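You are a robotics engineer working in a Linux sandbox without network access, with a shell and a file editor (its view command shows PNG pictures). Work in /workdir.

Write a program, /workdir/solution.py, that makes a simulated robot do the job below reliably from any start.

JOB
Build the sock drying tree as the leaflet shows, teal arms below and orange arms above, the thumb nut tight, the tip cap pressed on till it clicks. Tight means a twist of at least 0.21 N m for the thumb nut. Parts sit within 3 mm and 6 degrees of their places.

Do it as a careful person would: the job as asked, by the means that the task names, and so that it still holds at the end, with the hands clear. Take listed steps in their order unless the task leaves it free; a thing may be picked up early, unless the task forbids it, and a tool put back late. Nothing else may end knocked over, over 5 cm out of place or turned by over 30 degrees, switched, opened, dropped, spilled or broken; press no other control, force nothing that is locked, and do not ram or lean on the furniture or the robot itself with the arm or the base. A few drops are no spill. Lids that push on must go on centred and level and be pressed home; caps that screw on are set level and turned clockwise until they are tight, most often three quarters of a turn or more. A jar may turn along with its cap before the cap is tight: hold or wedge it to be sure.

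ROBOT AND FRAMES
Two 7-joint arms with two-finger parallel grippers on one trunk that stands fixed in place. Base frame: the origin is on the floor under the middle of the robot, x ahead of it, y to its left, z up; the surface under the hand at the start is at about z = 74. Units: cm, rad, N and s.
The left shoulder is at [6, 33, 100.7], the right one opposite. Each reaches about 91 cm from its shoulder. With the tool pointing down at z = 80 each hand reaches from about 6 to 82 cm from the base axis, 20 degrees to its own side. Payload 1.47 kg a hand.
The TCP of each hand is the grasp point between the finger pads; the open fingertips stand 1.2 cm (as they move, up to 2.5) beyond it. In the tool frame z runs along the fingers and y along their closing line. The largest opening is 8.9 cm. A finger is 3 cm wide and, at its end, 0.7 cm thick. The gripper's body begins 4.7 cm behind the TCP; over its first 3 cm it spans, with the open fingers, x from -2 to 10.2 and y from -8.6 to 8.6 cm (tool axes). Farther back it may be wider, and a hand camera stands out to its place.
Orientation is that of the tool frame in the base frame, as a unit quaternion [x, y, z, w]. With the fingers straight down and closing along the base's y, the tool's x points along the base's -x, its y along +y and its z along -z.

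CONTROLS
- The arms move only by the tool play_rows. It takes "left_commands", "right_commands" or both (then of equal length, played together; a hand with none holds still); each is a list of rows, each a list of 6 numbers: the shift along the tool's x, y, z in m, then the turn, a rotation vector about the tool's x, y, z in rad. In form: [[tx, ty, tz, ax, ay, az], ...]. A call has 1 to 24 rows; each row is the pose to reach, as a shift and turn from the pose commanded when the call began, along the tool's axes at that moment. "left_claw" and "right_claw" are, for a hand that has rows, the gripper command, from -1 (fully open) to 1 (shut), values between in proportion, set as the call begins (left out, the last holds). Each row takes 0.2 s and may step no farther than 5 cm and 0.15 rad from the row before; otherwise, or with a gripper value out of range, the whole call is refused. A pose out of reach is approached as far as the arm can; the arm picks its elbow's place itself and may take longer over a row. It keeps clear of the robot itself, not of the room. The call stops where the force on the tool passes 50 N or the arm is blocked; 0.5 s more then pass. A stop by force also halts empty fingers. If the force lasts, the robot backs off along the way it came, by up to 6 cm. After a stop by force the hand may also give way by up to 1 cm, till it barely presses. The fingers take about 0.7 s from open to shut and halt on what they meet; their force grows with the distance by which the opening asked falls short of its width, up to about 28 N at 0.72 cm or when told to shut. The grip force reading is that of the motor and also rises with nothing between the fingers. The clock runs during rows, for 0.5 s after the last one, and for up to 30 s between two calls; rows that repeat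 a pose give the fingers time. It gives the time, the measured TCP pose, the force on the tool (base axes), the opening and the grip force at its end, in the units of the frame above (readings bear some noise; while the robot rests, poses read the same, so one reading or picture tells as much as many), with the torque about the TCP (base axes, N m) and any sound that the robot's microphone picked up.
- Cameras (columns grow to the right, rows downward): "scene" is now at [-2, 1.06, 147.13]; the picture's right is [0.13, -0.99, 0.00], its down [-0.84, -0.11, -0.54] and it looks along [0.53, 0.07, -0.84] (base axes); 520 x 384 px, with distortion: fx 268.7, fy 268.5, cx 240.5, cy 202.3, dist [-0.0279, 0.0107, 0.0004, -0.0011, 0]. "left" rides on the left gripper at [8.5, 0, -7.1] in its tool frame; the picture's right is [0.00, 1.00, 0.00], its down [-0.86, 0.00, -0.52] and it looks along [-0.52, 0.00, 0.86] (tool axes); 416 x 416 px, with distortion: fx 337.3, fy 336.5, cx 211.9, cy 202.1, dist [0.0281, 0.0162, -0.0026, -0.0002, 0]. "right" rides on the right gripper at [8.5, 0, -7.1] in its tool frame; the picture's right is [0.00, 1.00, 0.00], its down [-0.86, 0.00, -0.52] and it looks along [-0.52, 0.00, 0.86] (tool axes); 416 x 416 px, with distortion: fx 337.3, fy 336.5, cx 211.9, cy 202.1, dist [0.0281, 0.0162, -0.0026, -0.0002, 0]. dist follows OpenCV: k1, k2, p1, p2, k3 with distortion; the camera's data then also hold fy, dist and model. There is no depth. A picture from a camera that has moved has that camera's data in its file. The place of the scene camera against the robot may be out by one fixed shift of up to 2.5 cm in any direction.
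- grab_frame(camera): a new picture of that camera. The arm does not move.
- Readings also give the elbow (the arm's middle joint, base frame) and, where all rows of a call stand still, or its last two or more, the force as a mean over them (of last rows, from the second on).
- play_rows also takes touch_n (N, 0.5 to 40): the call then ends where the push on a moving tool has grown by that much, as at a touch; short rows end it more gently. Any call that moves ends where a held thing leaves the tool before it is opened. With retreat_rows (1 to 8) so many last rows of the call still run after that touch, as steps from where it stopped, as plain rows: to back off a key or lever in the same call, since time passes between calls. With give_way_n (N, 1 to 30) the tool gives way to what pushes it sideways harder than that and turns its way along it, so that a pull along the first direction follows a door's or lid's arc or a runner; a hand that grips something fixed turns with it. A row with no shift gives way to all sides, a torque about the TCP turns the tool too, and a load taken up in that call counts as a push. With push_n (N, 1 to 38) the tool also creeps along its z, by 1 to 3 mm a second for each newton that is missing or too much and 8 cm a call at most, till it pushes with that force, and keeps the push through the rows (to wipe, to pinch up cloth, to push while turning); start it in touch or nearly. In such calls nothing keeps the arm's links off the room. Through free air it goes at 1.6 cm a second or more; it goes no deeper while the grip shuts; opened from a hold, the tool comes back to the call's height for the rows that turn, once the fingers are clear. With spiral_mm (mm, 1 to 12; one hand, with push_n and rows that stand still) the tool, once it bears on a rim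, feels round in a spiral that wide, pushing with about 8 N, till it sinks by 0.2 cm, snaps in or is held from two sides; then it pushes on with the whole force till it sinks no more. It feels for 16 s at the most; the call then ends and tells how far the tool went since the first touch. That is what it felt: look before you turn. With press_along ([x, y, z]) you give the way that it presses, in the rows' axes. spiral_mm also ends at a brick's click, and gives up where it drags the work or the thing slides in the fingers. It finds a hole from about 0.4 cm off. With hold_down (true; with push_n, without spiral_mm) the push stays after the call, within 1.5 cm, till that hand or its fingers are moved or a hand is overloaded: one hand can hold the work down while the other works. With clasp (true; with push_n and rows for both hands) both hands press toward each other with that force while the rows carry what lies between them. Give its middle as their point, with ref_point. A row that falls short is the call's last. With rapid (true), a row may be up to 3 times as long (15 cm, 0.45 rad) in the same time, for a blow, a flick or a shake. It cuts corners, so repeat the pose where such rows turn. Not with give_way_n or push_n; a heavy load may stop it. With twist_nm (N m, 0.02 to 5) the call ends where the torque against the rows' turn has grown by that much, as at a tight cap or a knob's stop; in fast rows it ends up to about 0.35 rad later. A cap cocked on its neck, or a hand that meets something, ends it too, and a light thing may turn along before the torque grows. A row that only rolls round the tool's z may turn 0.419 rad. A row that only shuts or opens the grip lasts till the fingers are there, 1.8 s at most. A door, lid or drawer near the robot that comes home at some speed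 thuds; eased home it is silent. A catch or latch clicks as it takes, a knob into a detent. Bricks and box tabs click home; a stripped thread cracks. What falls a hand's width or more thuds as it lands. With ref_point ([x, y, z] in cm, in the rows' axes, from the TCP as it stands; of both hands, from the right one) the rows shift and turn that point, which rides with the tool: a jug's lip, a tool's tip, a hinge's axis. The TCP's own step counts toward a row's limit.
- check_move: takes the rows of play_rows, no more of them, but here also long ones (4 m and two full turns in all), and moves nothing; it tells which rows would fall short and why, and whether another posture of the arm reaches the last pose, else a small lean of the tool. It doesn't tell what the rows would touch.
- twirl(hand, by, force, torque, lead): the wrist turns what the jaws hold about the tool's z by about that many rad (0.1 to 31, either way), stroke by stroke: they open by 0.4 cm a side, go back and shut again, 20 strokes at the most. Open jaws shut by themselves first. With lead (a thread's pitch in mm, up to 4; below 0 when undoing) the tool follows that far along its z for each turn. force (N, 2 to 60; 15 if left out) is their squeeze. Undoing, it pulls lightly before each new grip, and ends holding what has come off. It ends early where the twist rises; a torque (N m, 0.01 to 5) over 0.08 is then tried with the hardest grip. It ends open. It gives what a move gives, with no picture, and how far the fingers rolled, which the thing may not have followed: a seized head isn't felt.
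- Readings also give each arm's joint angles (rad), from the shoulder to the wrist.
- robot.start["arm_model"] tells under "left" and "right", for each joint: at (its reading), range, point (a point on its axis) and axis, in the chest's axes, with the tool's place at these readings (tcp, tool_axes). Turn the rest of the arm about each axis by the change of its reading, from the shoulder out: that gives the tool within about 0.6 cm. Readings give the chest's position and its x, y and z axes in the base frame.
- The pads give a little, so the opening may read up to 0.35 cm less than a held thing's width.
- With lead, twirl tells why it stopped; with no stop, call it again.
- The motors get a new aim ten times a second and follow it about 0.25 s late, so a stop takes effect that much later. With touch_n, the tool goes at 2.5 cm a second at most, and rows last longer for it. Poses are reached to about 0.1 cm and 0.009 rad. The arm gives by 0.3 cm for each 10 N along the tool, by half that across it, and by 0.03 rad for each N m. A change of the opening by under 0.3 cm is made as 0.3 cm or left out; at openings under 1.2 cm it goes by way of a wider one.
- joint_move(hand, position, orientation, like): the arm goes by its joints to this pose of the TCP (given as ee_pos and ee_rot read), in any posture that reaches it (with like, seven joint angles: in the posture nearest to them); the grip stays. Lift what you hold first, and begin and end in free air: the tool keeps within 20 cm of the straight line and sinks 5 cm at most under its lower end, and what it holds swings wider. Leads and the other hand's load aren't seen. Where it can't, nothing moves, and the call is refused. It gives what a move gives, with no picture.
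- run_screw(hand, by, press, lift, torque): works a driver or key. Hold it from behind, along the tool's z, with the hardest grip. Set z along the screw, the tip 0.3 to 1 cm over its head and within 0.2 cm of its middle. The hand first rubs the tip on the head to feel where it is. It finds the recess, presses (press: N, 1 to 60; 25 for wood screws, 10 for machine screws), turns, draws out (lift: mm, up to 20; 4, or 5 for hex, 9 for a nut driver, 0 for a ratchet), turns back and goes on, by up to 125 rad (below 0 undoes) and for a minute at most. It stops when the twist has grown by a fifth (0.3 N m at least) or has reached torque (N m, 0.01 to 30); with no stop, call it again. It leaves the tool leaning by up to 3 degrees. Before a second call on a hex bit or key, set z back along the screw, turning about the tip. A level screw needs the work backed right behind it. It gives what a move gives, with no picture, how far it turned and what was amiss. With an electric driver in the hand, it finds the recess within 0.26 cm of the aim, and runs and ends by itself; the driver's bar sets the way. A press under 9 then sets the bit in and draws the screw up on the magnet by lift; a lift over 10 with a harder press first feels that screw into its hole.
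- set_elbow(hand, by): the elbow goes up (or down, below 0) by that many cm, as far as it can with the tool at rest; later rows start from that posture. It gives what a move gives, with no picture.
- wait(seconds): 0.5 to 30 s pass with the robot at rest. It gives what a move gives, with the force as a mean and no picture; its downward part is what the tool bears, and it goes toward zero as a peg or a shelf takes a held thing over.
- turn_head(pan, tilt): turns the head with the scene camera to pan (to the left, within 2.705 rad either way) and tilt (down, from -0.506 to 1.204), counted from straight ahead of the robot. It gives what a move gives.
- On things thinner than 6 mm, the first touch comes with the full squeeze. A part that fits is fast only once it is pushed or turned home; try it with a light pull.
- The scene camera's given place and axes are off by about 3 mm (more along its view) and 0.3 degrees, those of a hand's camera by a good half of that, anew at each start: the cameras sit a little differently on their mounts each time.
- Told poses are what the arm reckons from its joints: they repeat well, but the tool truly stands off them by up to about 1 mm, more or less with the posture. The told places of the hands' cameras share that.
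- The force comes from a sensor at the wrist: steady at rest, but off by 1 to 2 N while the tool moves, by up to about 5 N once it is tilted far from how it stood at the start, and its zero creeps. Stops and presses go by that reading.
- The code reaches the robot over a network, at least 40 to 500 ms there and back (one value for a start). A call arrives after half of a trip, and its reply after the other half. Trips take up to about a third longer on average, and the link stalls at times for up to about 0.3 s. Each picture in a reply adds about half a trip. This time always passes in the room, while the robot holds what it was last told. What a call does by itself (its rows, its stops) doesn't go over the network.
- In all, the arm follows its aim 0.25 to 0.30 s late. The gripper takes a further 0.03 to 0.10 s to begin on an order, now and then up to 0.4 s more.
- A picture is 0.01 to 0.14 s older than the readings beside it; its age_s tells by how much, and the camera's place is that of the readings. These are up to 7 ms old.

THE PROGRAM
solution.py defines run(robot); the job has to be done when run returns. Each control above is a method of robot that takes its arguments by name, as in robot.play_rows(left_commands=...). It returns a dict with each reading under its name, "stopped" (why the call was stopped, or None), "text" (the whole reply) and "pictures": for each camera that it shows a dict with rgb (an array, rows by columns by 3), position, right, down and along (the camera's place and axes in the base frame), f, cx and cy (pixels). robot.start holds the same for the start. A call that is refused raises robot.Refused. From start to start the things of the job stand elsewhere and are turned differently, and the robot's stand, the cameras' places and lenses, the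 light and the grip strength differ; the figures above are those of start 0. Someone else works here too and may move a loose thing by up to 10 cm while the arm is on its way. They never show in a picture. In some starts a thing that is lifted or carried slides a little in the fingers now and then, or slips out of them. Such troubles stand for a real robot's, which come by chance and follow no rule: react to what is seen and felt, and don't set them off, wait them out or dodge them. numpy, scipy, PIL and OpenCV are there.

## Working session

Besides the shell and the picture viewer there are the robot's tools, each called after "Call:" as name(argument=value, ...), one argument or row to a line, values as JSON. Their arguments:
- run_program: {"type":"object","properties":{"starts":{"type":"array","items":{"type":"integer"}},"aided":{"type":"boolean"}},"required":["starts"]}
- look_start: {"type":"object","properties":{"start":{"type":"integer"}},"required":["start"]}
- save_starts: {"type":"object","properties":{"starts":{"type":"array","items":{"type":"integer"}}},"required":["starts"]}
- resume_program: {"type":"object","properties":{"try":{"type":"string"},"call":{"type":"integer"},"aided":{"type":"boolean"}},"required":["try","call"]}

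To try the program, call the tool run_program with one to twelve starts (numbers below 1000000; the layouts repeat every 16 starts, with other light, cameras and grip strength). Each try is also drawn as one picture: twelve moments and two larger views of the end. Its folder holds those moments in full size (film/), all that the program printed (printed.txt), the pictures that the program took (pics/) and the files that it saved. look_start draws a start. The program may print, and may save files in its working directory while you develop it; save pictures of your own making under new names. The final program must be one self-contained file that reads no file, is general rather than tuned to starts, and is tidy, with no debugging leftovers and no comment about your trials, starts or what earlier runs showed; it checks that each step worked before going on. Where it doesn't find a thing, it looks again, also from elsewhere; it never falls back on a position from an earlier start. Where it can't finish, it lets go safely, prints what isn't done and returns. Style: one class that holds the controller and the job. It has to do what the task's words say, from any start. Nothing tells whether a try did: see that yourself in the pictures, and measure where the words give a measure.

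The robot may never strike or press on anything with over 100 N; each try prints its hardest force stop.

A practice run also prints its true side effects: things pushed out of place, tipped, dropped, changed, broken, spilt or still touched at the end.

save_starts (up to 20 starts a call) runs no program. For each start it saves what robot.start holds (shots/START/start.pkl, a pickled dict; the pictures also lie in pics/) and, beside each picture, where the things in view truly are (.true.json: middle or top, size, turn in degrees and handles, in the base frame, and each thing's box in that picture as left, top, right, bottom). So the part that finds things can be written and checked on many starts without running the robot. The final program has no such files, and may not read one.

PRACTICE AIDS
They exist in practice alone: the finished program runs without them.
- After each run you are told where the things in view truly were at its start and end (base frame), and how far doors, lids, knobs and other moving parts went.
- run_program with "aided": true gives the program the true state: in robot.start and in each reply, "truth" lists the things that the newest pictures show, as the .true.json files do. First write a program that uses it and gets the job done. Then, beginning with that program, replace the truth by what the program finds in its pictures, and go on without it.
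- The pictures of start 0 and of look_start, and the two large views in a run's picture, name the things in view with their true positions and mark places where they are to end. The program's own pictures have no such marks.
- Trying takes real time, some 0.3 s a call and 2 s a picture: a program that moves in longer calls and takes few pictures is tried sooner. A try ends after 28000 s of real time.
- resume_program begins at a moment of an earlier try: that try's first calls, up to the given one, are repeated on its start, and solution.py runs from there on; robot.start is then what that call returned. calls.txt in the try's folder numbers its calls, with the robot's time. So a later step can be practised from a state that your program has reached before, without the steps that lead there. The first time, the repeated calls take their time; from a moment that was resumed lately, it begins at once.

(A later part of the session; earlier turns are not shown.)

```bash
cd /workdir; cat src/c_motion.py; cat src/d_setup.py | head -0
```

```text
class SockTree:
    """The controller of both arms and the job that they do."""

    def __init__(self, robot):
        self.robot = robot
        self.reply = robot.start
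        self.model = robot.start["arm_model"]
        self.chest = pose(robot.start["chest position"], np.array(robot.start["chest axes"]).T)
        self.aim = {hand: self.tool(hand) for hand in SIDE}
        self.mount = {hand: inverse(self.tool(hand)) @ make_view(robot.start["pictures"][hand]).told for hand in SIDE}
        self.mount_error = {hand: np.eye(4) for hand in SIDE}
        self.held = {hand: None for hand in SIDE}
        self.white = {}
        self.ground = [block([-80, -120, 60], [150, 120, BOARD_TOP + POLE_TOP + 0.5])]
        self.room = [s for hand in SIDE for s in placed([drum(9, -40, 11)], self.chest @ pose(self.model[hand]["point"][0]))]
        self.room += placed([drum(8, -40, 55)], self.chest @ pose(-X * 5))
        self.leaflet = []
        self.board = self.stand = None
        self.parts = [Record(name=name, shape=SHAPES[name], pose=None, seat=None, seen=False, fitted=False, misses=[]) for name in STEPS]
        self.clicks, self.twist_borne = 0, 0.0
        self.random = np.random.default_rng(0)

    # ---------------------------------------------------------------- readings

    def tool(self, hand):
        return pose(self.reply[hand + "_ee_pos"], Rotation.from_quat(self.reply[hand + "_ee_rot"]).as_matrix())

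    def joints(self, hand):
        return np.array(self.reply[hand + "_joint angles"])

    def gap(self, hand):
        return self.reply[hand + "_finger_gap"]

    def force(self, hand):
        return np.array(self.reply[hand + "_contact_force"])

    # -------------------------------------------------------------- kinematics

    def forward(self, hand, joints):
        """The tool's pose at these joint angles, and a point and the axis of each joint."""
        model, t, points, axes = self.model[hand], self.chest, [], []
        for point, axis, change in zip(np.array(model["point"]), np.array(model["axis"]), joints - model["at"]):
            points.append(apply(t, point))
            axes.append(t[:3, :3] @ axis)
            rotation = cv2.Rodrigues(axis * change)[0]
            t = t @ pose(point - rotation @ point, rotation)
        return t @ pose(model["tcp"], np.array(model["tool_axes"]).T), np.array(points), np.array(axes)

    def solve(self, hand, goal, joints):
        """The joint angles for the goal that are come to from these, or None if it is out of reach."""
        ends = np.array(self.model[hand]["range"]).T
        low, high = ends + [[0.12], [-0.12]]
        low[3], high[3] = 0.55, 2.7
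        low, high, joints = np.where(joints < low, ends[0] - 0.02, low), np.where(joints > high, ends[1] + 0.02, high), joints.copy()
        for _ in range(40):
            t, points, axes = self.forward(hand, joints)
            error = (step_between(t, goal).reshape(2, 3) @ t[:3, :3].T).ravel() / [30, 30, 30, 1, 1, 1]
            if np.linalg.norm(error) < 0.003:
                joints[6] = (joints[6] + math.pi) % (2 * math.pi) - math.pi
                return joints if low[6] < joints[6] < high[6] else None
            jacobian = np.vstack([np.cross(axes, t[:3, 3] - points).T / 30, axes.T])
            roll = error[3:] @ axes[6]
            if abs(roll) > 0.5:
                joints[6] += roll
                continue
            change = jacobian.T @ np.linalg.solve(jacobian @ jacobian.T + 0.002 * np.eye(6), error)
            joints += change / max(1, np.abs(change).max() / 0.25)
            joints[:6] = joints[:6].clip(low[:6], high[:6])
        return None

    def easy_posture(self, hand, goal):
        """The joint angles for the goal with the elbow up."""
        model = self.model[hand]
        x, y, _ = apply(inverse(self.chest) @ goal, [0, 0, -24.7]) - model["point"][0]
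        return self.solve(hand, goal, np.array([math.atan2(y, max(x, 10)) * model["axis"][0][2], -0.2, 0, 2.0, 0, 1.35, -2.5]))

    def arm_balls(self, hand, joints):
        tool, points, _ = self.forward(hand, joints)
        chain = [points[3], points[5], apply(tool, [0, 0, -24.7]), apply(tool, [0, 0, -17])]
        links = [[*(a + (b - a) * f), 5.0] for a, b in zip(chain, chain[1:]) for f in np.linspace(0, 1, 7)]
        return np.array([[*points[3], 11.0], *links])

    # ---------------------------------------------------------------- planning

    def things(self, *without):
        """The solids of the stand, the leaflet and the parts, wherever they are."""
        solids = ([] if self.stand is None else placed(STAND.solids, self.stand)) + self.leaflet
        for part in self.parts:
            if part.pose is not None and not any(part is other for other in without):
                solids += placed(part.shape.solids, part.pose)
        return solids

    def screens(self, part):
        """All that may hide the part in a picture or be taken for it. The tray's floor is taken only for grey and white."""
        return self.things(part)[0 if part.shape.colour in ("grey", "white") else 1:]

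    def world(self, hand, *without):
        """All that this hand must keep clear of."""
        other, part = OTHER[hand], self.held[OTHER[hand]]
        load = [] if part is None or part.pose is not None else placed(part.shape.solids, part.grip)
        points = self.forward(other, self.joints(other))[1]
        links = [rod(points[1] - Z * 27, points[1], 10), rod(points[1], points[3], 10), rod(points[3], points[5], 8)]
        return stack(self.ground + self.room + self.things(*without) + links + placed(hand_solids(self.gap(other)) + load, self.aim[other]))

    def load_balls(self, hand):
        """The hand and what it holds, in the tool frame."""
        balls, part = hand_balls(self.gap(hand)), self.held[hand]
        return balls if part is None else np.vstack([balls, moved(part.shape.balls, part.grip)])

    def sweep(self, hand, start, end):
        """The tool's poses on the way between two postures, close enough for one row each."""
        count = 1
        while True:
            poses = [self.forward(hand, q)[0] for q in np.linspace(start, end, count + 1)]
            worst = max(max(distance / 3.5, angle / 7.2) for distance, angle in map(apart, poses, poses[1:]))
            if worst <= 1:
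                return poses[1:]
            count = math.ceil(count * worst)

    def detours(self, hand, start, goal):
        """Lists of poses to go by, the simplest first."""
        shoulder = self.forward(hand, self.joints(hand))[1][0]

        def over(t, z, inward):
            position = t[:3, 3] + unit((shoulder - t[:3, 3]) * [1, 1, 0]) * inward
            return pose([*position[:2], max(z, position[2])], t[:3, :3])

        yield []
        for z, inward in itertools.product((92, 100, 106, 112), (0, 8)):
            yield from ([over(start, z, inward)], [over(goal, z, inward)], [over(start, z, inward), over(goal, z, inward)])
        for back in (6, 12):
            near = [t @ pose(-Z * back) for t in (start, goal)]
            yield [near[0], *(over(t, 108, 0) for t in near), near[1]]
        for distance, heading in itertools.product((4, 9, 14), range(0, 360, 30)):
            near = pose(turn(Z, heading) @ X * distance) @ start
            yield [near, over(near, 108, 0), over(goal, 108, 0)]
        for _ in range(60):
            near = [pose(self.random.uniform([-8, -8, 0], [8, 8, 8])) @ t @ pose(-Z * self.random.uniform(0, 8)) for t in (start, goal)]
            high = [over(t, self.random.uniform(100, 116), self.random.uniform(0, 15)) for t in near]
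            yield [near[0], *high, near[1]]

    def routes(self, hand, start, posture, goal):
        """Lists of poses that lead the hand and its load through free air from the start, with the arm in this posture, to the goal."""
        world, load = self.world(hand), self.load_balls(hand)
        ends = [(t[:3, 3], clearance(moved(load, t), world)) for t in (start, goal)]
        if ends[1][1] < 0.2 or self.solve(hand, goal, posture) is None and self.easy_posture(hand, goal) is None:
            return

        def free(t, spare):
            margin = min(spare, *(gap - 0.3 + 0.15 * np.linalg.norm(t[:3, 3] - end) for end, gap in ends))
            return clearance(moved(load, t), world) > margin

        for spare, stops in itertools.product((1.5, 0.6), self.detours(hand, start, goal)):
            joints, path = posture, []
            for stop in [*stops, goal]:
                target = self.solve(hand, stop, joints)
                if target is None:
                    break
                poses = self.sweep(hand, joints, target)
                if not all(free(t, spare) for t in poses):
                    break
                joints, path = target, path + poses + [stop]
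            else:
                if self.arm_follows(hand, posture, path, world):
                    yield path

    def route(self, hand, goal):
        """The simplest route on which the robot itself finds that the arm gets through, or None."""
        for path in itertools.islice(self.routes(hand, self.aim[hand], self.joints(hand), goal), 6):
            steps = [step_between(self.aim[hand], t) for t in path[::-math.ceil(len(path) / 24)][::-1]]
            try:
                verdict = self.robot.check_move(**{hand + "_commands": as_rows(steps)})["text"]
            except self.robot.Refused:
                self.note("check refused", at=goal[:3, 3])
                continue
            if "short" not in verdict:
                return path
            self.note("out of reach", at=goal[:3, 3], rows=len(steps), text=verdict)
        return None

    def arm_follows(self, hand, joints, path, world):
        """Tells whether the arm stays clear in the postures that it drifts to when it follows the path pose by pose."""
        least = min(0, clearance(self.arm_balls(hand, joints), world) - 0.3)
        for t in path:
            joints = self.solve(hand, t, joints)
            if joints is None or clearance(self.arm_balls(hand, joints), world) < least:
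                return False
        return True

    # ------------------------------------------------------------------ motion

    def send(self, hand, steps, gap=None, **options):
        """Plays steps from the hand's aim as one call; tells whether the tool got to the last one."""
        call = {hand + "_commands": as_rows(steps), **options}
        if gap is not None:
            call[hand + "_claw"] = float(np.clip(1 - 2 * gap / WIDEST, -1, 1))
        self.reply = self.robot.play_rows(**call)
        self.clicks += sum(line.startswith("heard") and ("snap" in line or "click" in line) for line in self.reply["text"].splitlines())
        goal = self.aim[hand] @ step_pose(steps[-1])
        distance, angle = apart(self.tool(hand), goal)
        in_step = not self.reply["stopped"] and "push_n" not in options and distance < 0.17 and angle < 1
        self.aim[hand] = goal if in_step else self.tool(hand)
        return not self.reply["stopped"] and distance < 0.4 and angle < 2

    def play(self, hand, poses, gap=None, **options):
        """Moves the tool through the poses; tells whether it got to the last one."""
        return all(self.send(hand, [step_between(self.aim[hand], t) for t in poses[first:first + 22]], gap, **options)
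                   for first in range(0, len(poses), 22))

    def roll(self, hand, angle, pitch=0.0, **options):
        """Turns the tool about its own axis, along a thread of this pitch."""
        count = max(1, math.ceil(abs(angle) / 0.4))
        return self.send(hand, [[0, 0, pitch * a / (2 * math.pi), 0, 0, a] for a in np.linspace(0, angle, count + 1)[1:]], **options)

    def trim(self, hand, goal):
        """Goes to the goal, and makes up for what the readings say is missing."""
        if not self.line(hand, goal):
            return False
        error = goal[:3, 3] - self.tool(hand)[:3, 3]
        return np.abs(error[:2]).max() < 0.055 or self.shift(hand, error)

    def line(self, hand, goal, pace=3.0, **options):
        return self.play(hand, straight(self.aim[hand], goal, pace), **options)

    def shift(self, hand, offset, pace=3.0, **options):
        return self.line(hand, pose(offset) @ self.aim[hand], pace, **options)

    def set_gap(self, hand, gap):
        if abs(self.gap(hand) - gap) > 0.3 or gap == 0:
            self.play(hand, [self.aim[hand]] * 3, gap)

    def travel(self, hand, goal):
        """Takes the hand to the goal on a checked path; tells whether it got there."""
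        for _ in range(3):
            path = self.route(hand, goal)
            if path is None and self.relax(hand):
                path = self.route(hand, goal)
            if path is None and self.come_near(hand, goal):
                path = self.route(hand, goal)
            if path is None:
                return False
            if self.play(hand, path):
                return True
            if self.reply["stopped"]:
                return False
        return False

    def come_near(self, hand, goal):
        """Goes to a place high over the goal from which the arm in its easy posture gets there; tells whether it did."""
        for roll in (50, -50):
            stage = pose(Z * max(0, 112 - goal[2, 3])) @ goal @ spin(Z, roll)
            posture = self.easy_posture(hand, stage)
            if posture is not None and any(self.routes(hand, stage, posture, goal)) and (path := self.route(hand, stage)):
                self.note("come near", at=goal[:3, 3])
                if not self.play(hand, path):
                    return False
                self.relax(hand)
                return True
        return False

    def relax(self, hand):
        """Brings the elbow back to its easy place if there is room for it; tells whether it did."""
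        t = self.aim[hand]
        posture = self.easy_posture(hand, t)
        if posture is None or not 0.2 < np.abs(posture - self.joints(hand)).max() < 3:
            return False
        world, load = self.world(hand), self.load_balls(hand)
        least = min(2, clearance(self.arm_balls(hand, self.joints(hand)), world) - 0.3)
        for q in np.linspace(self.joints(hand), posture, 12):
            if clearance(moved(load, self.forward(hand, q)[0]), world) < 2 or clearance(self.arm_balls(hand, q), world) < least:
                return False
        try:
            self.reply = self.robot.joint_move(hand=hand, position=t[:3, 3].tolist(), like=posture.tolist(),
                                               orientation=Rotation.from_matrix(t[:3, :3]).as_quat().tolist())
        except self.robot.Refused:
            return False
        return True

    def park(self, hand):
        home = pose([40, SIDE[hand] * 42, 112], turn(Z, SIDE[hand] * 60) @ DOWN)
        if apart(self.aim[hand], home)[0] > 1 and self.travel(hand, home):
            self.relax(hand)

    # ----------------------------------------------------------------- looking

    def look(self, camera):
        """A picture, which knows where the fingers and what they hold are in the way."""
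        view = make_view(self.robot.grab_frame(camera=camera)["pictures"][camera])
        if camera in SIDE:
            view.hand, view.tool = camera, view.told @ inverse(self.mount[camera])
            view.frame = view.told @ self.mount_error[camera]
            view.fingers = placed([block(np.subtract(low, 0.08), np.add(high, 0.08)) for low, high in finger_boxes(self.gap(camera))], view.tool)
            if self.held[camera] is not None:
                view.load = placed(self.held[camera].shape.solids, view.tool @ self.held[camera].grip)
            if camera in self.white:
                sort_colours(view, self.white[camera])
        return view

    def viewpoint(self, hand, target, distance, heading, slant, aside=8.0):
        """The tool pose at which the camera sees the target from this heading, slanting from straight down."""
        sight = turn(Z, heading) @ turn(Y, -slant)
        camera = pose(target + sight @ Z * distance, sight @ turn(Y, -aside) @ np.array([Y, X, -Z]).T)
        return camera @ inverse(self.mount[hand])
```

```bash
cd /workdir; cat src/d_setup.py src/z_run.py
```

```text
    def view_of(self, hand, target, distance, heading, slant, strict=False):
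        """A picture of the target from about this heading or its opposite or, unless strict, from any other; or None."""
        swings = [0, 25, -25, 180, 155, -155, 50, -50, 130, -130] + ([] if strict else [90, -90])
        for swing, nearer in itertools.product(swings, (1, 0.85, 1.25)):
            if self.travel(hand, self.viewpoint(hand, target, distance * nearer, heading + swing, slant)):
                return self.look(hand)
        return None

    def find_stand(self):
        """Clears the view and finds the foot with the scene camera."""
        for hand in SIDE:
            self.shift(hand, Z * max(1, 110 - self.aim[hand][2, 3]))
        for hand in SIDE:
            self.park(hand)
        for pan, tilt in ((0, 1.0), (0.3, 0.9), (-0.3, 0.9)):
            self.reply = self.robot.turn_head(pan=pan, tilt=tilt)
            foot = find_foot(self.look("scene"))
            if foot is not None:
                return pose(foot)
        raise RuntimeError("the foot of the tree was not found")

    def calibrate(self, hand):
        """Looks at the stand from all round, and so measures both it and the camera's place on the hand."""
        views, top = [], self.stand[:3, 3] + Z * (POLE_TOP - 1.5)
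        for heading, slant, distance in ((0, 20, 24), (40, 45, 22), (90, 20, 17), (130, 5, 20), (180, 12, 17), (270, 20, 17)):
            if self.travel(hand, self.viewpoint(hand, top, distance, SIDE[hand] * heading, slant, 0)):
                views.append(self.look(hand))
        if len(views) < 3:
            raise RuntimeError(f"the {hand} hand could not look at the stand")
        foot = find_foot(views[0])
        guess = fit(views, STAND, self.stand if foot is None else pose(foot), [1, 1, 0.1, 0.1, 0.1, 0.1], (24, 16, 10, 6)).pose
        result = fit(views, STAND, guess, [0.3, 0.3, 0.05, 0.1, 0.1, 0.1], (8, 6, 4, 3, 2, 1.5, 1.5), mount_spread=(0.2, 0.23))
        if result.match < 0.6:
            raise RuntimeError("the stand does not look as it should")
        self.mount_error[hand], self.stand = result.mount, pose(result.pose[:3, 3])
        for view in views:
            view.frame = view.told @ result.mount
        self.white[hand] = tray_white(views, self.stand)
        for view in views:
            sort_colours(view, self.white[hand])
        return views

    def scan(self, hand, spots):
        """Pictures from well above of these spots on the hand's side of the board."""
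        self.park(OTHER[hand])
        self.set_gap(hand, WIDEST)
        views = [self.view_of(hand, apply(self.board, [x, y * SIDE[hand], 0]), 37, heading * SIDE[hand], slant)
                 for x, y, heading, slant in spots]
        return [view for view in views if view is not None]

    def survey(self):
        """Finds the stand, the leaflet and all parts."""
        self.stand = self.find_stand()
        self.ground = placed(board_solids(), self.stand)
        self.room += placed(WALLS, self.stand)
        self.leaflet = placed([block([0, -40, 0], [10, 40, 32])], self.stand @ pose([17, 0, -1.2], turn(Y, 30)))
        views = []
        for hand in SIDE:
            self.park(OTHER[hand])
            views += self.calibrate(hand)
            self.board = self.stand
            self.ground = placed(board_solids(), self.board)
            views += self.scan(hand, OUTER_SPOTS)
        self.leaflet = placed(LEAFLET.solids, find_leaflet(views, self.board[:3, 3], placed(STAND.solids, self.stand)))
        self.locate_lost(views)

    def look_again(self):
        """Looks over the whole table, each time from other places, for the parts that are lost."""
        views = []
        for hand in SIDE:
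            views += self.scan(hand, np.array(INNER_SPOTS + OUTER_SPOTS) + self.random.uniform(-1, 1, 4) * [2, 2, 20, 6])
        self.review(views)
        self.locate_lost(views)

    def loose(self):
        return [part for part in self.parts if not part.fitted and not any(part is other for other in self.held.values())]

    def missing(self):
        """Tells whether a part has gone from its place since the table was last looked over."""
        return any(part.pose is None and part.seen for part in self.loose())

    def review(self, views):
        """Gives up the place of each loose part that the views should show there but don't."""
        for part in self.loose():
            if part.pose is not None:
                images = [evidence(view, part.shape.colour, self.screens(part) + self.ground[2:]) for view in views]
                filled, seen, _ = coverage(views, images, part.shape, part.pose)
                if seen > 2 and filled < 0.4:
                    self.note("review", name=part.name, filled=filled, seen=seen)
                    part.pose = None

    def locate_lost(self, views):
        order = ["hub", "arm", "disc", "cap", "nut", "spacer"]
        hubs = [part.pose[2, 3] + 0.8 for part in self.fitted() if part.shape.kind == "hub"]
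        for part in sorted(self.loose(), key=lambda part: order.index(part.shape.kind)):
            if part.pose is None:
                self.locate(part, views, self.board[:2, 3], (26, 55))
            for level in hubs:
                if part.pose is None:
                    self.locate(part, views, self.stand[:2, 3], 16, level)
            part.seen = part.pose is not None

    def locate(self, part, views, middle, reach, floor=TABLE_TOP):
        """Searches the views for the part, around a place on the table; gives the fit, or None."""
        low, high = np.subtract(middle, reach), np.add(middle, reach)
        found = search(views, part.shape, low, high, floor, self.screens(part), stack(self.ground + self.things(part)))
        part.pose = None if found is None else settled(part.shape, found.pose)
        return found

    def fit_stand(self, views, guess, spread, reaches=(6, 4, 3, 2, 1.5)):
        screens = [solid for part in self.fitted() for solid in placed(part.shape.solids, guess @ inverse(self.stand) @ part.pose)]
        return fit(views, STAND, guess, spread, reaches, screens)

    def move_stand(self, t):
        """Takes the stand, with all that is on it, to be at this place and heading on the board."""
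        t = pose([*t[:2, 3], self.stand[2, 3]], turn(Z, heading_of(t)))
        for part in self.fitted():
            part.pose = t @ inverse(self.stand) @ part.pose
        self.stand = t

    def track_stand(self, views):
        """Follows a slight shift of the foot; tells whether the views agree with its place."""
        result = self.fit_stand(views, self.stand, [0.15, 0.15, 0.03, 0.01, 0.01, 0.01], (9, 6, 4, 3, 2, 1.5))
        self.note("stand", match=result.match, count=result.count, shift=result.pose[:3, 3] - self.stand[:3, 3])
        if result.count > 40 and result.match > 0.6:
            self.move_stand(result.pose)
        return result.count <= 40 or result.match > 0.6

    def follow_stand(self, hand):
        """Measures the stand anew after it has been moved. The views are aimed beside it, past what the hand may hold."""
        headings = SIDE[hand] * np.array([20, 120])
        views = [self.view_of(hand, self.stand[:3, 3] + turn(Z, a) @ [0, 6, 14], 34, a, 30) for a in headings]
        views = [view for view in views if view is not None]
        places = [self.stand[:3, 3], *(foot for foot in map(find_foot, views) if foot is not None)]
        rough = [self.fit_stand(views, pose(place, self.stand[:3, :3]), [1, 1, 0.05, 0.05, 0.05, 0.1], (24, 16, 10, 6, 3)) for place in places if views]
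        results = [self.fit_stand(views, start.pose @ spin(Z, a), [0.2, 0.2, 0.03, 0.02, 0.02, 3]) for start in rough for a in range(-36, 37, 12)]
        best = max(results, key=lambda result: result.match - 0.003 * apart(result.pose, self.stand)[1], default=None)
        self.note("follow", match=best and best.match, step=step_between(self.stand, best.pose if best else self.stand))
        if best is not None and best.match > 0.55:
            turned = apart(best.pose, self.stand)[1] > 6
            self.move_stand(best.pose if turned else pose(best.pose[:3, 3], self.stand[:3, :3]))


def run(robot):
    tree = SockTree(robot)
    try:
        tree.build()
    except Exception as trouble:
        print(f"Stopped: {trouble}")
    tree.finish()
```

```bash
cd /workdir; cat src/e_job.py
```

```text
    # ---------------------------------------------------------------- grasping

    def fitted(self):
        return [part for part in self.parts if part.fitted]

    def middle(self, part):
        return apply(part.pose, part.shape.solids[0].frame[:3, 3])

    def seats(self, part):
        """The poses in which the part may end in the tree."""
        level = self.stand @ pose(Z * LEVELS[len(self.fitted())])
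        if part.shape.kind == "arm":
            sockets = [level @ socket @ pose(-Z * 0.8) for socket in SHAPES[part.shape.colour + " hub"].sockets]
            return [t for t in sockets if all(np.linalg.norm(t[:3, 3] - other.pose[:3, 3]) > 1 for other in self.fitted())]
        step = 90 if part.shape.kind == "hub" else 15
        return [level @ pose(Z * part.shape.height / 2, turn(Z, a)) for a in range(0, 360, step)]

    def rests(self, part, near):
        """Poses, at a few places, in which the part can stand or lie free on the board, away from the tree; they hover a little."""
        obstacles, board, found = stack(self.ground[2:] + self.things(part)), self.ground[1], []
        for roll in {"arm": (0, 90, -90, 180), "spacer": (0, 90), "cap": (0, 90, 180)}.get(part.shape.kind, (0,)):
            lay, options = spin(X, roll) @ inverse(part.shape.solids[0].frame), []
            balls, hover = moved(part.shape.balls, lay), 0.7 if roll == 90 and part.shape.kind == "cap" else 0.25
            lay = pose(Z * (hover - (balls[:, 2] - balls[:, 3]).min())) @ lay
            for x, y, heading in itertools.product(range(-12, 11, 2), range(-35, 36, 2), range(0, 360, 45)):
                spot = self.board @ pose([x, y, 0], turn(Z, heading))
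                balls, place = moved(part.shape.balls, spot @ lay), spot[:3, 3]
                on_board = (np.abs(balls[:, :2] - board.frame[:2, 3]) < board.half[:2] - 1).all()
                if on_board and np.linalg.norm(balls[:, :2] - self.stand[:2, 3], axis=1).min() > 16 and (room := clearance(balls, obstacles)) > 0.8:
                    cramped = max(0, 32 - (place[0] - self.chest[0, 3]))
                    options.append(Record(cost=0.03 * np.linalg.norm(place - near) + 0.1 * cramped - min(3.5, room), place=place, pose=spot @ lay))
            options.sort(key=lambda option: option.cost)
            options = [option for option in options if option.cost < options[0].cost + 1.5]
            for _ in range(4):
                found += [option.pose for option in options if np.linalg.norm(option.place - options[0].place) < 7][:8]
                options = [option for option in options if np.linalg.norm(option.place - options[0].place) >= 7]
        return found

    def on_pole(self, seat):
        return np.linalg.norm(seat[:2, 3] - self.stand[:2, 3]) < 1

    def entry(self, part, seat):
        """The part's pose just over its way in."""
        if self.on_pole(seat):
            return pose([*seat[:2, 3], self.stand[2, 3] + POLE_TOP + part.shape.height / 2 + 0.8], seat[:3, :3])
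        return pose(Z * 2.0) @ seat

    def lowest(self, tool, balls, world, travel):
        """How far the tool can go straight down, up to travel, before the hand comes too close to something."""
        for depth in np.arange(0.3, travel + 0.3, 0.3):
            if clearance(moved(balls, pose(-Z * min(depth, travel)) @ tool), world) < 0.3:
                return depth - 0.3
        return travel

    def way_in(self, hand, part, grasp, seats, world):
        """The cost of the seat that is easiest to fill with this grasp and that seat, or None."""
        balls, options = hand_balls(grasp.width + 1.0), []
        ways = [np.linalg.norm((seat - (self.aim[hand] if part.pose is None else part.pose))[:2, 3]) for seat in seats]
        for k in np.argsort(ways):
            seat, detour = seats[k], 0.03 * (ways[k] - min(ways))
            if any(cost < detour for cost, _ in options):
                break
            entry = self.entry(part, seat)
            tool, needed = entry @ grasp.tool, min(entry[2, 3] - seat[2, 3], POLE_TOP - SHOULDER + 1.8)
            room = clearance(moved(balls, tool), world)
            if room > 0.6:
                room = min(clearance(moved(balls, pose(-Z * depth) @ tool), world) for depth in np.linspace(0, needed, 8))
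            if room < 0.3 or self.lowest(tool, balls, world, needed) < needed:
                continue
            posture = self.easy_posture(hand, tool)
            if posture is not None and self.solve(hand, pose(Z * 2) @ tool, posture) is not None:
                if clearance(self.arm_balls(hand, posture), world) > 1:
                    options.append((detour + strain(posture) + 2 * max(0, 1.1 - room), seat))
        return min(options, key=lambda option: option[0], default=None)

    def plan(self, part, seats, rough=False):
        """The best hand, grasp and seat for the part as it lies, or None. Rough grasps only serve to move it aside."""
        hands = sorted(SIDE, key=lambda hand: -SIDE[hand] * part.pose[1, 3])
        flips = [np.eye(4)] if part.shape.kind in ("arm", "cap") else [np.eye(4), spin(X, 180)]
        world, obstacles = stack(self.ground + self.room + self.things(part)), stack(self.ground[2:] + self.things(part))
        body = stack(placed(part.shape.solids[:1], part.pose))
        options = []
        for flip, grasp in itertools.product(flips, grasps(part.shape)):
            tool = part.pose @ flip @ grasp.tool
            if tool[2, 2] < -0.2 and (rough or not grasp.rough):
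                cost = grasp.cost + 3 * (1 + tool[2, 2])
                options += [(cost + 1.5 * k + staleness(part, hand, tool), hand, flip, grasp, tool) for k, hand in enumerate(hands)]
        best = None
        for cost, hand, flip, grasp, tool in sorted(options, key=lambda option: option[0]):
            if best is not None and cost > best.cost:
                break
            if clearance(moved(hand_balls(grasp.width), tool), world) < 0.1 or clearance(moved(hand_balls(grasp.width + 0.6), tool), body) < 0.1:
                continue
            for spare in (1.8, 1.0):
                balls = hand_balls(grasp.width + spare)
                if min(clearance(moved(balls, tool @ pose(-Z * back)), world) for back in (0, 1, 2, 3.5, 5)) > 0.1:
                    break
            else:
                continue
            room = min(clearance(moved(balls, tool @ pose(-Z * back)), obstacles) for back in (0, 1, 2))
            cost += 2 * max(0, 1 - room) + 8 * max(0, 0.35 - room) + 1.8 - spare
            posture = self.easy_posture(hand, tool)
            if best is not None and cost > best.cost or posture is None or self.easy_posture(hand, tool @ pose(-Z * 5)) is None:
                continue
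            if clearance(self.arm_balls(hand, posture), world) < 1:
                continue
            way = self.way_in(hand, part, grasp, seats, world)
            if way is not None and (best is None or cost + way[0] + strain(posture) < best.cost + 0.3):
                best = Record(cost=cost + way[0] + strain(posture) - 0.3, hand=hand, flip=flip, grasp=grasp,
                              gap=grasp.width + spare, seat=way[1])
        return best

    def close_views(self, middle, across, swing):
        """Two pictures of a place from close by, by the nearer hand if it can; the first looks along the heading across, if given."""
        views = []
        for angle, slant in ((0, 35), (110, 22)):
            for hand in sorted(SIDE, key=lambda hand: -SIDE[hand] * middle[1]):
                heading = SIDE[hand] * 110 if across is None else handy(hand, across)
                self.park(OTHER[hand])
                self.set_gap(hand, WIDEST)
                view = self.view_of(hand, middle, 22, heading + swing + SIDE[hand] * angle, slant, across is not None and not angle)
                if view is not None:
                    views.append(view)
                    break
        return views

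    def inspect(self, part, again=True):
        """Looks at the part from close by and from several sides; gives the views if it is still about there."""
        middle, views = self.middle(part), []
        across = heading_of(part.pose) + 90 if part.shape.kind == "arm" else None
        for swing in (self.random.uniform(-30, 30) if part.misses else 0, self.random.uniform(140, 170)):
            views += self.close_views(middle, across, swing)
            found = views and self.locate(part, views, middle[:2], 12, max(TABLE_TOP, middle[2] - 5.5))
            if found and found.sure:
                break
            self.note("unsure", name=part.name, views=len(views), score=found and found.score)
        if not found:
            part.pose = None
            return None
        if again and np.linalg.norm(self.middle(part) - middle) > 3:
            self.note("moved", name=part.name, by=self.middle(part) - middle)
            return self.inspect(part, False)
        self.review(views)
        if self.missing():
            self.look_again()
        return views if part.pose is not None else None

    def back_off(self, hand):
        """Draws the open hand straight back until it is well clear."""
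        world, balls = self.world(hand), self.load_balls(hand)
        ways = [self.aim[hand] @ pose(-Z * back) for back in range(4, 16, 2)]
        self.line(hand, next((t for t in ways if clearance(moved(balls, t), world) > 1.5), ways[0]), 2.0)

    def close_on(self, hand, tool, plan):
        """Goes in to the tool pose and shuts the fingers; tells whether they hold something of the right width."""
        if self.line(hand, tool, 0.5, touch_n=5):
            self.set_gap(hand, 0)
            if abs(self.gap(hand) - plan.grasp.width) < 0.3:
                return True
            self.note("wrong width", gap=self.gap(hand))
            self.set_gap(hand, plan.gap)
        self.note("close failed", error=step_between(tool, self.tool(hand)))
        self.line(hand, tool @ pose(-Z * 5))
        return False

    def grab(self, part, plan, views):
        """Takes a last look at the part and shuts the hand on it; tells whether it is in the fingers."""
        hand, grasp, other = plan.hand, plan.grasp, OTHER[plan.hand]
        self.set_gap(hand, plan.gap)
        if not self.travel(hand, part.pose @ grasp.tool @ pose(-Z * 5)):
            return False
        screens, view = self.screens(part) + placed(hand_solids(self.gap(other)), self.aim[other]), self.look(hand)
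        check = fit([view], part.shape, part.pose, [0.15, 0.15, 0.15, 2, 2, 2], (10, 7, 5, 3, 2), screens)
        filled, seen, _ = coverage([view], [evidence(view, part.shape.colour, screens)], part.shape, check.pose)
        if check.count > 20 and check.match < 0.4 or seen > 1 and filled < 0.5:
            self.note("not there", match=check.match, count=check.count, filled=filled, seen=seen)
            return False
        part.pose = settled(part.shape, fit([view, *views], part.shape, check.pose, [0.2, 0.2, 0.2, 2, 2, 2], (4, 3, 2, 1.5), screens).pose)
        tool = part.pose @ grasp.tool
        if grasp.rough and (hover := clearance(moved(hand_balls(grasp.width), tool), stack(self.ground[:2]))) < 0.5:
            tool = pose(-Z * hover) @ tool
        return self.close_on(hand, tool, plan)

    def take(self, part, plan):
        self.held[plan.hand], part.grip, part.grasp, part.pose = part, inverse(plan.grasp.tool), plan.grasp, None

    def headroom(self, hand, part):
        """How far to lift the part that the hand has shut on: off the pole, or as long as nothing is in the way."""
        if self.on_pole(part.pose):
            return self.entry(part, part.pose)[2, 3] - part.pose[2, 3]
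        world, fingers, body = self.world(hand, part), moved(hand_balls(self.gap(hand)), self.aim[hand]), moved(part.shape.balls, part.pose)
        lift, room = 0.5, -math.inf
        while lift < 4.5:
            higher = pose(Z * (lift + 0.5))
            before, room = room, clearance(moved(body, higher), world)
            if clearance(moved(fingers, higher), world) < 0.3 or room < min(1.0, before - 0.1):
                break
            lift += 0.5
        return lift

    def pick(self, part, plan, views):
        """Takes the part and lifts it; tells whether the hand now holds it."""
        hand = plan.hand
        part.pose = part.pose @ plan.flip
        part.misses.append((hand, part.pose @ plan.grasp.tool))
        self.note("pick", name=part.name, hand=hand, at=self.middle(part), grasp=plan.grasp.tool[:3, 3], tilt=round(math.degrees(math.acos(-plan.grasp.tool[2, 2]))), cost=plan.cost)
        self.park(OTHER[hand])
        if not self.grab(part, plan, [view for view in views if view.hand == hand]):
            return False
        lift = self.headroom(hand, part)
        self.take(part, plan)
        self.shift(hand, Z * lift, 1.0)
        return self.holds(hand)

    def holds(self, hand):
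        """Tells whether the hand still holds its part; one that has slipped out is expected below the hand."""
        part = self.held[hand]
        if part is not None and self.gap(hand) < 0.4:
            self.note("dropped", name=part.name, at=self.tool(hand)[:3, 3])
            self.held[hand], part.pose = None, self.tool(hand) @ part.grip
            part.pose[2, 3] = BOARD_TOP + 2
            self.back_off(hand)
        return self.held[hand] is not None

    def let_go(self, hand, seat):
        part = self.held[hand]
        self.set_gap(hand, self.gap(hand) + 1.2)
        self.held[hand], part.pose = None, seat
        self.back_off(hand)

    def check_grip(self, hand, from_side=False):
        """Measures how the part sits in the fingers, between which it may have slid or turned; gives the hand's own view."""
        part, view = self.held[hand], self.look(hand)
        view.load, pinch, guess = [], inverse(part.grasp.tool) @ part.grasp.pinch, view.tool @ part.grip
        views, spread, about = [view], [0.1, 0.05, 0.15, 0.3, 2, 2 if part.shape.kind == "hub" else 0.2], view.tool @ pinch
        if part.grasp.rough:
            spread = [0.04, 0.04, 0.04, 3, 3, 3]
        if from_side:
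            other = OTHER[hand]
            self.set_gap(other, WIDEST)
            side = self.view_of(other, about[:3, 3], 28, handy(other, heading_of(guess) + 90), 50, strict=True)
            self.park(other)
            if side is not None:
                side.load = placed(hand_solids(self.gap(hand)), view.tool)
                views.append(side)
        result = fit(views, part.shape, guess, spread, (8, 6, 4, 3, 2, 1.5), about=about)
        if result.match < 0.65:
            slides = itertools.product((0, -0.35, 0.35, -0.7, 0.7), (0, -0.3, 0.3, 0.6, 0.9, 1.2), (0, -4, 4, -9, 9, -15, 15))
            guesses = [view.tool @ pose([x, 0, z]) @ pinch @ spin(Y, a) @ inverse(pinch) @ part.grip for x, z, a in slides]
            slid = best_fit(views, part.shape, guesses, spread, about=about)
            result = slid if slid.match > result.match + 0.15 else result
        part.grip, view.load = inverse(view.tool) @ result.pose, placed(part.shape.solids, result.pose)
        self.note("grip", views=len(views), match=result.match, count=result.count, change=step_between(inverse(part.grasp.tool), part.grip))
        return view

    def held_way(self, hand, seats):
        """The one of these seats that is easiest to fill with the part as it is held, or None."""
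        part = self.held[hand]
        way = self.way_in(hand, part, Record(tool=inverse(part.grip), width=self.gap(hand)), seats, self.world(hand))
        return None if way is None else way[1]

    def put_down(self, hand):
        """Sets the held part down gently on a free spot or, failing that, on whatever is below it."""
        part = self.held[hand]
        rests = self.rests(part, self.aim[hand][:3, 3])
        for _ in range(3):
            rest = self.held_way(hand, rests) if self.holds(hand) else None
            if rest is not None and self.travel(hand, pose(Z * 4) @ rest @ inverse(part.grip)) and self.holds(hand):
                self.check_grip(hand)
                self.line(hand, pose(Z * 4) @ rest @ inverse(part.grip))
                break
            rests = [other for other in rests if other is not rest]
        if self.holds(hand):
            depth = self.lowest(self.aim[hand], self.load_balls(hand), self.world(hand), 45)
            if self.shift(hand, -Z * (depth - 0.3), 1.0, touch_n=5):
                self.shift(hand, -Z * 1.1, 0.15, touch_n=3)
        if self.holds(hand):
            self.let_go(hand, self.tool(hand) @ part.grip)
            self.note("put down", name=part.name, at=self.middle(part))

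    def effort(self, hand, tool, world):
        """The cost of holding the tool at this pose in free air, pointing away from the hand's own side."""
        if SIDE[hand] * tool[1, 2] > -0.25 or tool[2, 2] > 0.1 or clearance(moved(hand_balls(5), tool), world) < 3:
            return math.inf
        posture = self.easy_posture(hand, tool)
        if posture is None or self.solve(hand, tool @ pose(-Z * 6), posture) is None or clearance(self.arm_balls(hand, posture), world) < 3:
            return math.inf
        return strain(posture) + tool[2, 2]

    def meeting(self, giver, part):
        """The plan by which the other hand takes over the held arm and fits it, with the arm's pose for that; or None."""
        taker, world = OTHER[giver], stack(self.ground + self.room + self.things())
        holder = stack(placed(hand_solids(self.gap(giver) + 1.2), inverse(part.grip)))
        clear = (grasp for grasp in sorted(grasps(part.shape), key=lambda grasp: grasp.cost) if not grasp.rough and
                 min(clearance(moved(hand_balls(2.8), grasp.tool @ pose(-Z * back)), holder) for back in (0, 2.5, 5)) > 0.6)
        ways = ((grasp, self.way_in(taker, part, grasp, self.seats(part), world)) for grasp in clear)
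        for grasp, (_, seat) in itertools.islice((pair for pair in ways if pair[1] is not None), 4):
            options = []
            for x, y, z, heading, roll in itertools.product((-4, 4), (-24, -17, 0, 17, 24), (14, 22, 31), range(0, 360, 30), range(0, 360, 45)):
                t = self.board @ pose([x, y, z], turn(Z, heading) @ turn(X, roll)) @ inverse(part.shape.solids[0].frame)
                cost = 0.06 * z + self.effort(giver, t @ inverse(part.grip), world)
                if cost < math.inf and clearance(moved(part.shape.balls, t), world) > 3:
                    options.append((cost + self.effort(taker, t @ grasp.tool, world), t))
            cost, t = min(options, key=lambda option: option[0], default=(math.inf, None))
            if cost < math.inf:
                return Record(hand=taker, grasp=grasp, gap=2.8, seat=seat, place=t)
        return None

    def hand_over(self, giver):
        """Passes the held arm to the other hand, which takes it by its bar; gives that hand's plan, or None."""
        part = self.held[giver]
        plan = self.meeting(giver, part)
        self.note("meeting", at=plan and plan.place[:3, 3], grasp=plan and plan.grasp.tool[:3, 3])
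        if plan is None or not self.travel(giver, plan.place @ inverse(part.grip)) or not self.holds(giver):
            return None
        view = self.check_grip(giver)
        part.pose, view.load = view.tool @ part.grip, []
        if not self.grab(part, plan, [view]):
            part.pose = None
            self.park(plan.hand)
            return None
        self.take(part, plan)
        self.set_gap(giver, self.gap(giver) + 1.2)
        self.held[giver] = None
        self.back_off(giver)
        self.park(giver)
        return plan if self.holds(plan.hand) else None

    def set_aside(self, part, views):
        """Moves the part to a free spot on the board; tells whether there was a way to take it."""
        plan = self.plan(part, self.rests(part, self.middle(part)), rough=True)
        if plan is not None and self.pick(part, plan, views):
            self.put_down(plan.hand)
        return plan is not None

    def fetch(self, part, views):
        """Gets the part into a hand in a way that lets it be fitted, and gives the plan for that.

        If there is no such way yet, it moves the part or its neighbour to where there may be one, and gives None.
        """
        plan = self.plan(part, self.seats(part))
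        if plan is not None:
            return plan if self.pick(part, plan, views) else None
        self.note("no plan", name=part.name, at=self.middle(part), axis=part.pose[:3, 2])
        first = self.plan(part, self.rests(part, self.middle(part)), rough=True)
        if first is None:
            part.misses += [(None, None)] * 2
            self.make_room(part)
        elif self.pick(part, first, views):
            plan = self.hand_over(first.hand) if part.shape.kind == "arm" else None
            if self.holds(first.hand):
                self.put_down(first.hand)
        return plan
```

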